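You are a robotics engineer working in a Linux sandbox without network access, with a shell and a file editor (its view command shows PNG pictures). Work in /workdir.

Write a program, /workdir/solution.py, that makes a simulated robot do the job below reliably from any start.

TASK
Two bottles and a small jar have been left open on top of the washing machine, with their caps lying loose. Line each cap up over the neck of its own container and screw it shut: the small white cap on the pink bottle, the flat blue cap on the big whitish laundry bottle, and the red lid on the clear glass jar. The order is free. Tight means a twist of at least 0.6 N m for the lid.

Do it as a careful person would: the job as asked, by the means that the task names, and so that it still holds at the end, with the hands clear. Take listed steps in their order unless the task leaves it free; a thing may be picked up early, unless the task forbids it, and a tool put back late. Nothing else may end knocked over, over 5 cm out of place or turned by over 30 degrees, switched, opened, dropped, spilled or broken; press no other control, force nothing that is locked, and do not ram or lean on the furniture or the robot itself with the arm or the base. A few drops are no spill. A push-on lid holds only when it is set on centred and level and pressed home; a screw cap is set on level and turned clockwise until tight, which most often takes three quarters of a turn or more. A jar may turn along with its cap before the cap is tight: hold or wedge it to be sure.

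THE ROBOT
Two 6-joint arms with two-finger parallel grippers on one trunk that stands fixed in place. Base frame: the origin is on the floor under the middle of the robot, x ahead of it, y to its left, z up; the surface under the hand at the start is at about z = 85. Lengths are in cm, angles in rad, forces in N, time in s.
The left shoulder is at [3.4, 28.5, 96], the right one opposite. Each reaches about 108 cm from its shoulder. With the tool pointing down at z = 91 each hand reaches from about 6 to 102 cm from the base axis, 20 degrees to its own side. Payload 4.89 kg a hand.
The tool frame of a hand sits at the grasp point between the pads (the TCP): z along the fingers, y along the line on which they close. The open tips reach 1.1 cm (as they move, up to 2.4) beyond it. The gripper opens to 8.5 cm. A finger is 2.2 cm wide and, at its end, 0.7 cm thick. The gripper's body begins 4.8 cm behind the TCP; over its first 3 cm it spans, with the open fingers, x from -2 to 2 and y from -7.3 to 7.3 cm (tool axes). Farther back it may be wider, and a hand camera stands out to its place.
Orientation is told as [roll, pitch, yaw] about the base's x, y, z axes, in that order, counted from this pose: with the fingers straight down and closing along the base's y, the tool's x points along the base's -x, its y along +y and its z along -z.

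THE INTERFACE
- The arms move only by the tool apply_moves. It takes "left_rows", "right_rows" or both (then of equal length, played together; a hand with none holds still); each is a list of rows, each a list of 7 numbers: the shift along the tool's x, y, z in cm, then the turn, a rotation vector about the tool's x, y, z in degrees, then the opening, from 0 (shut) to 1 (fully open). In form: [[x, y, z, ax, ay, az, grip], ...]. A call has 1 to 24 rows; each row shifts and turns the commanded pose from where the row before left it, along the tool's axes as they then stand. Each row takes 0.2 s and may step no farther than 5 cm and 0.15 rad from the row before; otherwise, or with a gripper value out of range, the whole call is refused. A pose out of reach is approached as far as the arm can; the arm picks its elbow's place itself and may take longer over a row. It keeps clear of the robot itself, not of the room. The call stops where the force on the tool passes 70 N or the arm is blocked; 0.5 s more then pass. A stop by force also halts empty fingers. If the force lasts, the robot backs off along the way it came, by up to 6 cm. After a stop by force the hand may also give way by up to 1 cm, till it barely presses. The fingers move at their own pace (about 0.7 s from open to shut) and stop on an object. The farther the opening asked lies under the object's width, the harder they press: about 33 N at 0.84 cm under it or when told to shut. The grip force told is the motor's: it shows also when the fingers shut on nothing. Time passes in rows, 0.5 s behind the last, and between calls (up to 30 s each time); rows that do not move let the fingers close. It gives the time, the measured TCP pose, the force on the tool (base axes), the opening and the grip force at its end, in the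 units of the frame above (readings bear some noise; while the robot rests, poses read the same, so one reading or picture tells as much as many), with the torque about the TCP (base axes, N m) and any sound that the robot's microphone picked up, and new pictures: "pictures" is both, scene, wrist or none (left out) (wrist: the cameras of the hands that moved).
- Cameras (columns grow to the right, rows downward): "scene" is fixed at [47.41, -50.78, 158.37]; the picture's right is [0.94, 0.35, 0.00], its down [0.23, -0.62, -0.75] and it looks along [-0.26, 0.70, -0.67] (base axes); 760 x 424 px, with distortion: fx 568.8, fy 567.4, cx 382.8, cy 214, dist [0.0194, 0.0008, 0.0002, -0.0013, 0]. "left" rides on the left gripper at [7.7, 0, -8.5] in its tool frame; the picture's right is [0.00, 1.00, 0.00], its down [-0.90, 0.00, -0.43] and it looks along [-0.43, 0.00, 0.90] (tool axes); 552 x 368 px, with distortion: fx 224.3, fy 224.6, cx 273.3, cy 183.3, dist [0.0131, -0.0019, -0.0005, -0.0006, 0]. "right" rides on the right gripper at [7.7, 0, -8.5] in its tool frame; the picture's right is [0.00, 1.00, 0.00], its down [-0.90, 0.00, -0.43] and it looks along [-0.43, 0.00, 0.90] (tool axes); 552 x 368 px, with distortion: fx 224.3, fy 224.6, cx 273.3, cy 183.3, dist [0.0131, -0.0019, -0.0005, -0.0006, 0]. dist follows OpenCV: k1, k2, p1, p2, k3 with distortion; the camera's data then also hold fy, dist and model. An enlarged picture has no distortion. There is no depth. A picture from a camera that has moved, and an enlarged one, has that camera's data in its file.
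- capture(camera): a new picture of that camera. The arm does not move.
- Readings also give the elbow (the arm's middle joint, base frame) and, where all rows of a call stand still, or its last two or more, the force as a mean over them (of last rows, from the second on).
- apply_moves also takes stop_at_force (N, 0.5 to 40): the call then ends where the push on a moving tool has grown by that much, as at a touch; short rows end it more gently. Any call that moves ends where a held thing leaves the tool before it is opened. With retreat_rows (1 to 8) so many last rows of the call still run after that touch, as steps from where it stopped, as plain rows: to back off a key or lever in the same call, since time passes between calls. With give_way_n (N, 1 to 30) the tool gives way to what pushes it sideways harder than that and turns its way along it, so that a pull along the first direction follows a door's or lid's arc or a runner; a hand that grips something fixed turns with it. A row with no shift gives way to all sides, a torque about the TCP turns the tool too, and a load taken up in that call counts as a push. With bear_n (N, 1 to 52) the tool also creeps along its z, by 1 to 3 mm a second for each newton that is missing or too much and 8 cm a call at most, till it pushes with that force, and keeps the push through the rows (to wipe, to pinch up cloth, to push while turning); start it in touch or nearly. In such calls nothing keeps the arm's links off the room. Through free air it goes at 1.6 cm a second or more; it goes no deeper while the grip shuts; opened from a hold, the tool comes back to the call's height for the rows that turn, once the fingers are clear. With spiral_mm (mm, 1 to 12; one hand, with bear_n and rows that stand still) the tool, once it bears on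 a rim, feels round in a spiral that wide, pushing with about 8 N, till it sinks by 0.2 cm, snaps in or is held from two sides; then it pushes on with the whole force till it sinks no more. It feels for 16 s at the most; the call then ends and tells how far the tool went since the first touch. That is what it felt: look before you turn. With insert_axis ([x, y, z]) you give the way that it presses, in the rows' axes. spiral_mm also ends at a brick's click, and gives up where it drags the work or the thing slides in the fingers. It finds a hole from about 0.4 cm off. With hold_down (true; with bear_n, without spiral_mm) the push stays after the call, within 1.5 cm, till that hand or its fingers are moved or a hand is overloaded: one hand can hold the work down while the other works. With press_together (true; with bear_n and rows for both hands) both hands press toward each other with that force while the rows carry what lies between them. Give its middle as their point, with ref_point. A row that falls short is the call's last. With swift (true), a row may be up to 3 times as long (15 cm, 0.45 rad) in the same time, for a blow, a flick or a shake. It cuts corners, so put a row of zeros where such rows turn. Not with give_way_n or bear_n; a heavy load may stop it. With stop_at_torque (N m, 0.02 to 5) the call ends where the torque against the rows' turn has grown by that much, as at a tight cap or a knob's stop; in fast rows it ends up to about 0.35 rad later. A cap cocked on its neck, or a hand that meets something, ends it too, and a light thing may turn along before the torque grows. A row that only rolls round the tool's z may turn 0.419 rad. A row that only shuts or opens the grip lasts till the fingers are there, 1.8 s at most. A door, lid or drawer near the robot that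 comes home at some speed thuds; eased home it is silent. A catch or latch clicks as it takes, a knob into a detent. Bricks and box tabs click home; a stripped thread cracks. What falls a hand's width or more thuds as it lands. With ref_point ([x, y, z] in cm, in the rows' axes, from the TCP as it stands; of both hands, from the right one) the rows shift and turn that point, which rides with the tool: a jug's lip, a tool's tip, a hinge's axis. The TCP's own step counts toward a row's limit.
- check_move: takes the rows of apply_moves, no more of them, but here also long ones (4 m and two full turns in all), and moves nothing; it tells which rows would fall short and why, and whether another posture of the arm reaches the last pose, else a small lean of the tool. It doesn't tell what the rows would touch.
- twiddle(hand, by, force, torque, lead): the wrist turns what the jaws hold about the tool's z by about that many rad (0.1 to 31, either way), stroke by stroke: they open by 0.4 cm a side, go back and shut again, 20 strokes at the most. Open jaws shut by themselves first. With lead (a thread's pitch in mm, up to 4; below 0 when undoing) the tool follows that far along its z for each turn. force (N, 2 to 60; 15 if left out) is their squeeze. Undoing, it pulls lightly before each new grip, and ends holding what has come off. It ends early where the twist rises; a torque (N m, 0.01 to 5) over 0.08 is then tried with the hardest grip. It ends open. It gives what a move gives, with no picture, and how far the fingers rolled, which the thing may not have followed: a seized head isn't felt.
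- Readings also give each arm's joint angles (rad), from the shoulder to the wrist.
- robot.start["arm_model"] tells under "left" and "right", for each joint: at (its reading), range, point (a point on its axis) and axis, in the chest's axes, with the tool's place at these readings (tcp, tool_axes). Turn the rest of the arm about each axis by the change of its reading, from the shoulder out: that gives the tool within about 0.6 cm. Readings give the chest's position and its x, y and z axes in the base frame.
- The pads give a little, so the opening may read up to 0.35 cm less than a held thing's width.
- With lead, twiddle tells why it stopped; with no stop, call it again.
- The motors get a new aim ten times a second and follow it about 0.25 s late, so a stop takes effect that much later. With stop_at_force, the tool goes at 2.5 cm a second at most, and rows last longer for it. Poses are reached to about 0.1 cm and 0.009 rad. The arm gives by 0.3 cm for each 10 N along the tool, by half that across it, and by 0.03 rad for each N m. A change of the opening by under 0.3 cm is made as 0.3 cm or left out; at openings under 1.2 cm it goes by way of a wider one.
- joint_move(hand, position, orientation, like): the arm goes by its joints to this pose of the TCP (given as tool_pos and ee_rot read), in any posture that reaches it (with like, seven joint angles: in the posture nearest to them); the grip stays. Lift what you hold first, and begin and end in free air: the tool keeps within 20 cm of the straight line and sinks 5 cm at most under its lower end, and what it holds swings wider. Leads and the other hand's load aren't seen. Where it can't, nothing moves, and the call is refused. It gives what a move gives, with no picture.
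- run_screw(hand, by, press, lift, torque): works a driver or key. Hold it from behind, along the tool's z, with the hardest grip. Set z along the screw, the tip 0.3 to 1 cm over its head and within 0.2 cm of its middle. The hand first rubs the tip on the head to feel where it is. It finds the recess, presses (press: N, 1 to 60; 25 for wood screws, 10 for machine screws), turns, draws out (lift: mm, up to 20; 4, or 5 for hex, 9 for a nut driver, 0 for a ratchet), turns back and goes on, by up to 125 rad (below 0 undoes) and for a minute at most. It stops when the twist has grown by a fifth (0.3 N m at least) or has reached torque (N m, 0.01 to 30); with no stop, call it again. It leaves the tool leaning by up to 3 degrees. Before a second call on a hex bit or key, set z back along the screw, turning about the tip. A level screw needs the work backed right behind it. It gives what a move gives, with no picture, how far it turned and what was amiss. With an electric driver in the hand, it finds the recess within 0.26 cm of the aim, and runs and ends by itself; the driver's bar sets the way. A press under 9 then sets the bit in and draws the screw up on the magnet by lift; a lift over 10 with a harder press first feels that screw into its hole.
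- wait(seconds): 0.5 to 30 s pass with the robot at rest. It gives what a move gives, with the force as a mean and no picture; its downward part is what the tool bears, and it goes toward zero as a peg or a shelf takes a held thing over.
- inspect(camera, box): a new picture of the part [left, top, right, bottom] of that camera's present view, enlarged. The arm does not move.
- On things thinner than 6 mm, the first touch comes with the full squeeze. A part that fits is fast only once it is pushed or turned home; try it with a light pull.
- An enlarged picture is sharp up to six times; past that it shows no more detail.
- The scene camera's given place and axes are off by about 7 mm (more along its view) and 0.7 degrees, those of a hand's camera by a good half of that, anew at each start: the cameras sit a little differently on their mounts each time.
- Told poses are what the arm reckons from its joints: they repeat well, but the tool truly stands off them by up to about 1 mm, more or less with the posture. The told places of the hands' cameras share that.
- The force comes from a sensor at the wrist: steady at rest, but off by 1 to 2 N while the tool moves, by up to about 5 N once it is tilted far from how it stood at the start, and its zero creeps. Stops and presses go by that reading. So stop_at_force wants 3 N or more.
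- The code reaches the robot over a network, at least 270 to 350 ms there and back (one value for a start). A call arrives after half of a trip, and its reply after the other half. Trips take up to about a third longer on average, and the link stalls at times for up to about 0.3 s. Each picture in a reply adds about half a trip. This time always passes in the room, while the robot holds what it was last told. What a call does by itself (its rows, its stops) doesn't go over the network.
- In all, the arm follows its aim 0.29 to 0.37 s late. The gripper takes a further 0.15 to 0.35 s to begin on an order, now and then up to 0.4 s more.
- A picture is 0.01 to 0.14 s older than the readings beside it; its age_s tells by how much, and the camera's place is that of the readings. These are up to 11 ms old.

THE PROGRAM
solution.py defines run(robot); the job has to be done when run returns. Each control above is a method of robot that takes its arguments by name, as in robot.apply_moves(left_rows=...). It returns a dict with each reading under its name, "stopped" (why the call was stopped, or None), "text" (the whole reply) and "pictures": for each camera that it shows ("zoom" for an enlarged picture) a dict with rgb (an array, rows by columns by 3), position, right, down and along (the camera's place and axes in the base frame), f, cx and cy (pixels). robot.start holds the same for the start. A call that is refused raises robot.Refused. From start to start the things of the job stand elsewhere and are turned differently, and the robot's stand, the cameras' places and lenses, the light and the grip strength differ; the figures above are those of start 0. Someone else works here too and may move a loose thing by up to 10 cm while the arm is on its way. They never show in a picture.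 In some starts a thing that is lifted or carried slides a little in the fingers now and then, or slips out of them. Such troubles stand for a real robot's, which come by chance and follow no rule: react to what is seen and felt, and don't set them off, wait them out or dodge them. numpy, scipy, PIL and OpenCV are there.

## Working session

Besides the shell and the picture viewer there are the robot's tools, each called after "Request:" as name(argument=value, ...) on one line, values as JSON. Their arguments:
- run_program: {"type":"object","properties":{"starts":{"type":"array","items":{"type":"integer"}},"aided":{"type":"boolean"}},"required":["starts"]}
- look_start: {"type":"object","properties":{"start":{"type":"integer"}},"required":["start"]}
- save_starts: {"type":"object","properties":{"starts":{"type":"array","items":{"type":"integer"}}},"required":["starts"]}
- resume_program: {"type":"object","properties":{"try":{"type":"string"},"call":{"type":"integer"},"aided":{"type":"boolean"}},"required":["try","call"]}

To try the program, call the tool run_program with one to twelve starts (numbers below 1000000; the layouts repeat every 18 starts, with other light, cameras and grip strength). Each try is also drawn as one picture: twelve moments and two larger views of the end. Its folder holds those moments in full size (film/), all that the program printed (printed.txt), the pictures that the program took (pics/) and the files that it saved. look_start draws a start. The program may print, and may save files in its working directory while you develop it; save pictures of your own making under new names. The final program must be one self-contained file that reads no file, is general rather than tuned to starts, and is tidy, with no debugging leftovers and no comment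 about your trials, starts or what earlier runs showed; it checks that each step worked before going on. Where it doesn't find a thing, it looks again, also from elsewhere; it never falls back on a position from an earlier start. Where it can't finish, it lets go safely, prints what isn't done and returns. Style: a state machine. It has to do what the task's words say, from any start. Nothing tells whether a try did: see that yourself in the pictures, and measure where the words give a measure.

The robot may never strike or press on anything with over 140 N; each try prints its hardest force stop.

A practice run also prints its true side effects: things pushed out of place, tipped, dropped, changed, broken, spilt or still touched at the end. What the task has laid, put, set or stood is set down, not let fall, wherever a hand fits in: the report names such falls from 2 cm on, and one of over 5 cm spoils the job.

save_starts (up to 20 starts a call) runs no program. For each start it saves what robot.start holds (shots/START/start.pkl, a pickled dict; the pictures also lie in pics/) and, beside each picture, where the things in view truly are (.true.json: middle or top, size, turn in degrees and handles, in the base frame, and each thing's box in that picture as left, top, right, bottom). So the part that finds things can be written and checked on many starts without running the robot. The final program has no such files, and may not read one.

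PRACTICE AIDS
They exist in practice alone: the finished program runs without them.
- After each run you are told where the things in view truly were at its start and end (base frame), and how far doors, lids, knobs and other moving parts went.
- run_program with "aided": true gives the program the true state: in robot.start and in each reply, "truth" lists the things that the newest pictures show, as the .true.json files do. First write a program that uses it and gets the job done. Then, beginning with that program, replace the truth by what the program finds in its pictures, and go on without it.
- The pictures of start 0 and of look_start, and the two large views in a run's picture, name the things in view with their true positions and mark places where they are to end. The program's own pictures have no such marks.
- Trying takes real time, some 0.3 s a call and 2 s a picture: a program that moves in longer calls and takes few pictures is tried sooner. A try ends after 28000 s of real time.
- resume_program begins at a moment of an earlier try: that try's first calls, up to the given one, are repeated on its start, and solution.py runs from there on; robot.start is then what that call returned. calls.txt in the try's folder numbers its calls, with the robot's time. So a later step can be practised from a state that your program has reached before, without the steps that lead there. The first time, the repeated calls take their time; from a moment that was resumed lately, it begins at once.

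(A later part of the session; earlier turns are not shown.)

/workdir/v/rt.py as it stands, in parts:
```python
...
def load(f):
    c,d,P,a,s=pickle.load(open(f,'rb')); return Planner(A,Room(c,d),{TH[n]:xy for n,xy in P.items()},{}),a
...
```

View /workdir/v/out.png

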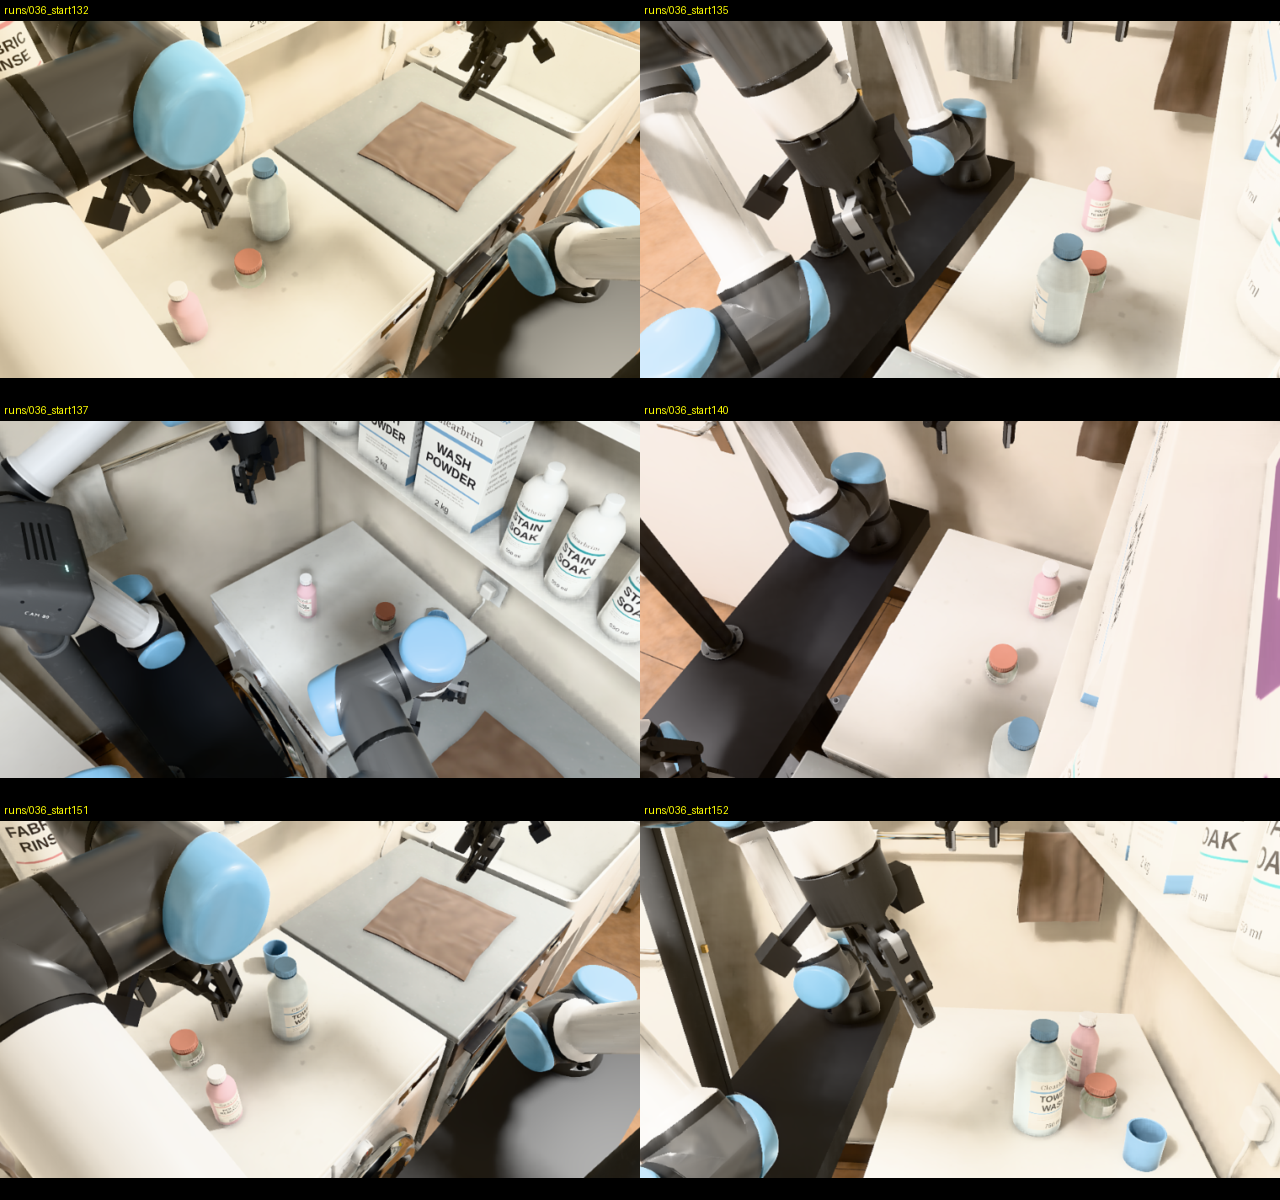

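View /workdir/runs/036_start140/film.png

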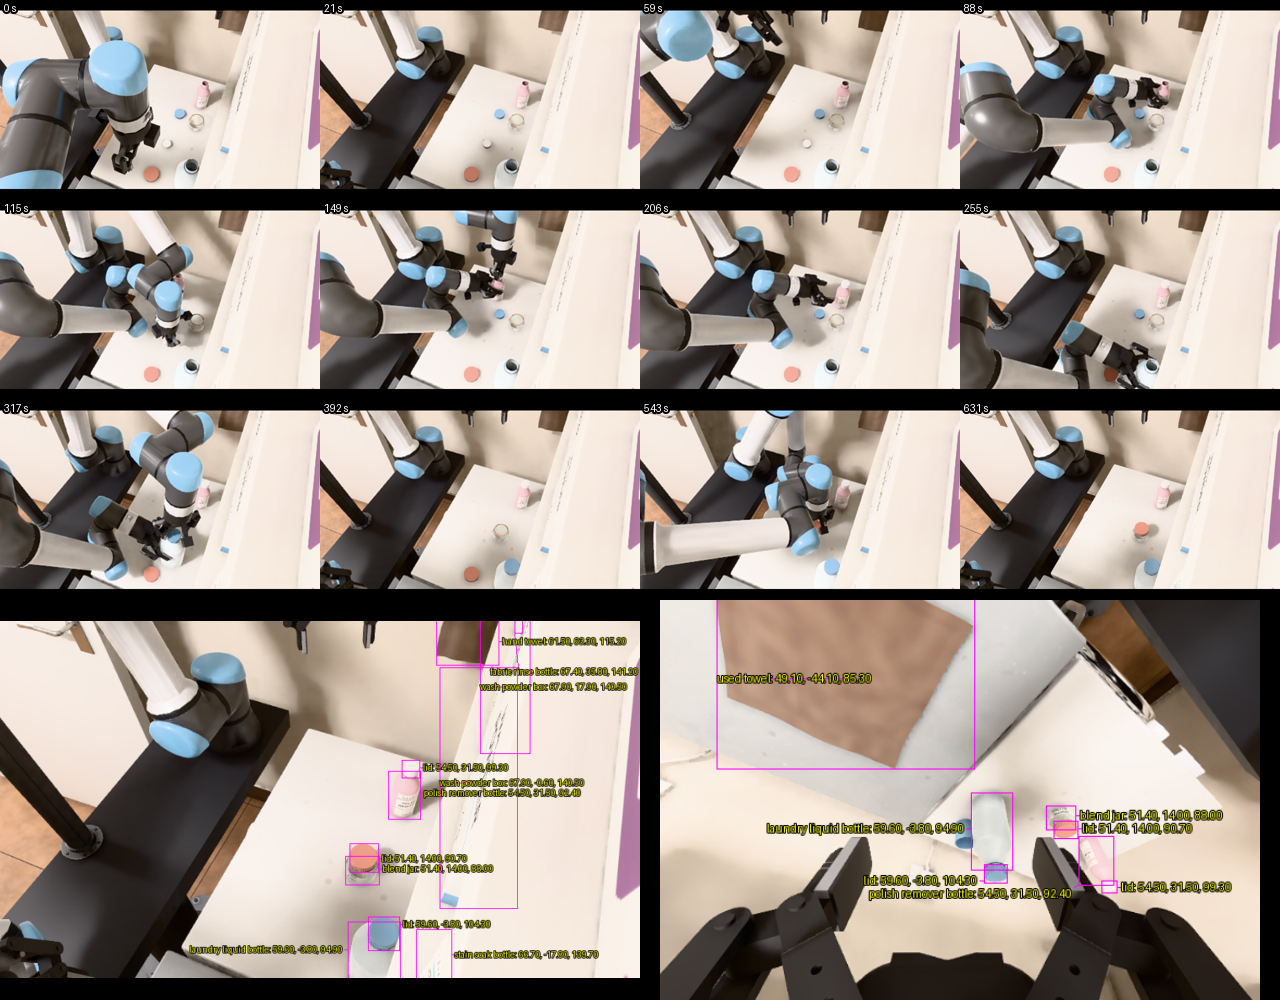

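```bash
cd /workdir; python3 - <<'EOF'
import glob,json,numpy as np
from PIL import Image, ImageDraw
d='runs/036_start140/pics/'
fs=[f for f in sorted(glob.glob(d+'*.png')) if 177<int(f.split('/')[-1][:3])<269]
ims=[]
for f in fs:
    j=json.load(open(f[:-4]+'.json')); im=Image.open(f).convert('RGB'); dr=ImageDraw.Draw(im)
    A=np.array([j['right'],j['down'],j['along']]); print(f[-12:],np.round(j['position'],1))
    for xy,col in (((55.7,20.8),'red'),((51.4,14.0),'blue')):
        for h in (85.2,89.65):
          for a in np.linspace(0,6.28,60):
            l=A@(np.array([xy[0]+3*np.cos(a),xy[1]+3*np.sin(a),h])-j['position']); p=l[:2]/l[2]*j['f']+[j['cx'],j['cy']]
            if l[2]>0: dr.ellipse([*(p-2),*(p+2)],fill=col)
    im=im.resize((360,360)); ImageDraw.Draw(im).text((4,4),f[-12:],fill='yellow'); ims.append(im)
ims=ims[-4:]
M=Image.new('RGB',(360*len(ims),360)); [M.paste(im,(360*i,0)) for i,im in enumerate(ims)]; M.save('v/out.png')
EOF
sed -n '148,182p' runs/036_start140/calls.txt | tr '\n' ';'; ls runs/036_start140/film
```

```text
184_zoom.png [ 46.9   3.8 115.1]
202_zoom.png [40.3 23.  98.8]
210_zoom.png [ 50.7  -0.5 117.8]
148 226.3 s inspect;149 228.9 s apply_moves;150 233.5 s apply_moves;151 235.3 s apply_moves;152 238.3 s apply_moves;153 240.4 s apply_moves;154 240.7 s inspect;155 242.2 s apply_moves;156 246.4 s apply_moves;157 248.9 s apply_moves;158 250.6 s apply_moves;159 252.1 s apply_moves;160 255.1 s apply_moves;161 256.7 s apply_moves;162 260.4 s apply_moves;163 262.0 s apply_moves;164 263.6 s apply_moves;165 265.9 s apply_moves;166 267.5 s apply_moves;167 271.2 s apply_moves;168 272.6 s apply_moves;169 273.0 s inspect;170 275.4 s apply_moves;171 277.9 s apply_moves;172 279.5 s apply_moves;173 281.1 s apply_moves;174 284.1 s apply_moves;175 285.5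 s apply_moves;176 285.9 s inspect;177 287.6 s apply_moves;178 289.0 s apply_moves;179 291.1 s apply_moves;180 292.3 s apply_moves;181 293.5 s apply_moves;182 296.4 s apply_moves;00_0s.png
01_21s.png
02_59s.png
03_88s.png
04_115s.png
05_149s.png
06_206s.png
07_255s.png
08_317s.png
09_392s.png
10_543s.png
11_631s.png
```

View /workdir/v/out.png

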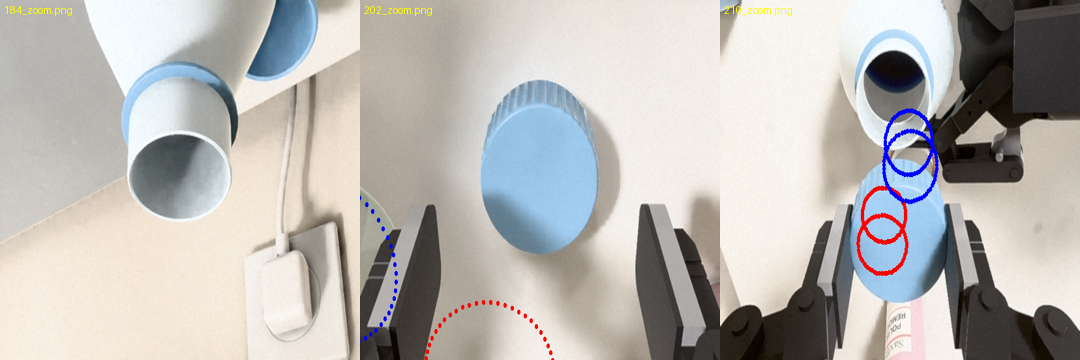

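```bash
cd /workdir; cmp solution.py runs/036_start152/solution.py && cmp solution.py runs/035_start125/solution.py && echo "solution.py is the tested file"; grep -n -i "start [0-9]\|trial\|debug\|TODO\|earlier run\|layout" solution.py; for d in runs/*; do u=$(grep -c "truth" $d/solution.py 2>/dev/null); echo "$(basename $d) truth=$u calls=$(wc -l < $d/calls.txt) tight=$(grep -c 'is tight' $d/printed.txt) notdone=$(grep -c 'Not done' $d/printed.txt)"; done | awk -F_ '$1>=20 && $1<=32' | column -c 200
```

```text
solution.py is the tested filebash: column: command not found
```

```bash
cd /workdir; for d in runs/*; do u=$(grep -c "truth" $d/solution.py 2>/dev/null); printf "%s tr=%s n=%s t=%s nd=%s | " "$(basename $d)" "$u" "$(wc -l < $d/calls.txt)" "$(grep -c 'is tight' $d/printed.txt)" "$(grep -c 'Not done' $d/printed.txt)"; done; echo; grep -l "slipped" runs/02[7-9]*/printed.txt runs/03*/printed.txt
```

```text
002_start0 tr=2 n=13 t=0 nd=0 | 003_start0 tr=0 n=15 t=0 nd=0 | 004_start0 tr=2 n=36 t=0 nd=0 | 005_start5 tr=1 n=60 t=0 nd=0 | 006_start5 tr=1 n=72 t=0 nd=0 | 007_start5 tr=1 n=81 t=0 nd=0 | 008_start5 tr=1 n=174 t=0 nd=0 | 009_start10 tr=2 n=23 t=0 nd=0 | 009_start15 tr=2 n=23 t=0 nd=0 | 009_start3 tr=2 n=23 t=0 nd=0 | 009_start4 tr=2 n=23 t=0 nd=0 | 010_start10 tr=2 n=54 t=0 nd=0 | 010_start12 tr=2 n=53 t=0 nd=0 | 010_start15 tr=2 n=53 t=0 nd=0 | 010_start17 tr=2 n=53 t=0 nd=0 | 010_start2 tr=2 n=56 t=0 nd=0 | 010_start8 tr=2 n=53 t=0 nd=0 | 011_start1 tr=2 n=701 t=0 nd=5 | 011_start4 tr=2 n=174 t=0 nd=2 | 011_start5 tr=2 n=535 t=0 nd=0 | 012_start1 tr=1 n=5 t=0 nd=0 | 013_start1 tr=1 n=188 t=0 nd=0 | 014_start1 tr=0 n=892 t=0 nd=0 | 015_start0 tr=2 n=80 t=0 nd=0 | 015_start1 tr=2 n=74 t=0 nd=0 | 015_start2 tr=2 n=83 t=0 nd=0 | 015_start3 tr=2 n=74 t=0 nd=0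 | 015_start4 tr=2 n=84 t=0 nd=0 | 015_start5 tr=2 n=82 t=0 nd=0 | 016_start0 tr=2 n=314 t=0 nd=0 | 016_start1 tr=2 n=356 t=0 nd=0 | 016_start2 tr=2 n=424 t=0 nd=0 | 016_start3 tr=2 n=376 t=0 nd=0 | 017_start11 tr=2 n=533 t=0 nd=0 | 017_start13 tr=2 n=270 t=0 nd=0 | 017_start14 tr=2 n=432 t=0 nd=1 | 017_start16 tr=2 n=311 t=0 nd=0 | 017_start6 tr=2 n=738 t=0 nd=0 | 017_start7 tr=2 n=776 t=0 nd=1 | 017_start9 tr=2 n=435 t=0 nd=0 | 018_start14 tr=0 n=178 t=0 nd=0 | 019_start14 tr=1 n=40 t=0 nd=0 | 020_start14 tr=1 n=50 t=0 nd=0 | 021_start14 tr=1 n=57 t=0 nd=0 | 022_start9 tr=1 n=92 t=0 nd=0 | 023_start14 tr=2 n=338 t=0 nd=0 | 023_start26 tr=2 n=523 t=0 nd=0 | 023_start28 tr=2 n=448 t=0 nd=0 | 023_start30 tr=2 n=409 t=0 nd=0 | 023_start33 tr=2 n=262 t=0 nd=0 | 023_start7 tr=2 n=404 t=0 nd=0 | 024_start18 tr=2 n=352 t=0 nd=0 | 024_start19 tr=2 n=648 t=0 nd=0 | 024_start20 tr=2 n=396 t=0 nd=0 | 024_start21 tr=2 n=406 t=0 nd=0 | 024_start24 tr=2 n=298 t=0 nd=0 | 025_start30 tr=1 n=373 t=0 nd=0 | 026_start30 tr=1 n=409 t=0 nd=0 | 027_start100 tr=2 n=360 t=3 nd=0 | 027_start101 tr=2 n=291 t=3 nd=0 | 027_start102 tr=2 n=351 t=3 nd=0 | 027_start103 tr=2 n=346 t=3 nd=0 | 027_start104 tr=2 n=360 t=3 nd=0 | 027_start105 tr=2 n=279 t=3 nd=0 | 028_start102 tr=1 n=135 t=0 nd=0 | 029_start102 tr=2 n=112 t=0 nd=0 | 030_start106 tr=2 n=369 t=3 nd=0 | 030_start107 tr=2 n=345 t=3 nd=0 | 030_start108 tr=2 n=375 t=3 nd=0 | 030_start109 tr=2 n=368 t=3 nd=0 | 030_start110 tr=2 n=483 t=3 nd=0 | 030_start111 tr=2 n=445 t=3 nd=0 | 031_start112 tr=0 n=418 t=3 nd=0 | 031_start113 tr=0 n=324 t=3 nd=0 | 031_start114 tr=0 n=342 t=3 nd=0 | 031_start115 tr=0 n=542 t=3 nd=0 | 031_start116 tr=0 n=611 t=2 nd=1 | 031_start117 tr=0 n=324 t=3 nd=0 | 032_start116 tr=2 n=556 t=3 nd=0 | 033_start128 tr=0 n=467 t=3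 nd=0 | 033_start129 tr=0 n=425 t=3 nd=0 | 033_start133 tr=0 n=425 t=3 nd=0 | 033_start134 tr=0 n=434 t=3 nd=0 | 034_start118 tr=0 n=413 t=3 nd=0 | 034_start119 tr=0 n=333 t=3 nd=0 | 034_start120 tr=0 n=315 t=3 nd=0 | 034_start121 tr=0 n=323 t=3 nd=0 | 034_start122 tr=0 n=424 t=3 nd=0 | 034_start123 tr=0 n=298 t=3 nd=0 | 034_start124 tr=0 n=419 t=3 nd=0 | 035_start125 tr=0 n=333 t=3 nd=0 | 035_start126 tr=0 n=337 t=3 nd=0 | 035_start127 tr=0 n=360 t=3 nd=0 | 035_start130 tr=0 n=425 t=3 nd=0 | 035_start131 tr=0 n=311 t=3 nd=0 | 035_start142 tr=0 n=597 t=3 nd=0 | 036_start132 tr=0 n=336 t=3 nd=0 | 036_start135 tr=0 n=328 t=3 nd=0 | 036_start137 tr=0 n=305 t=3 nd=0 | 036_start140 tr=0 n=370 t=3 nd=0 | 036_start151 tr=0 n=419 t=3 nd=0 | 036_start152 tr=0 n=455 t=3 nd=0 | 
runs/027_start102/printed.txt
runs/031_start115/printed.txt
runs/035_start142/printed.txt
```

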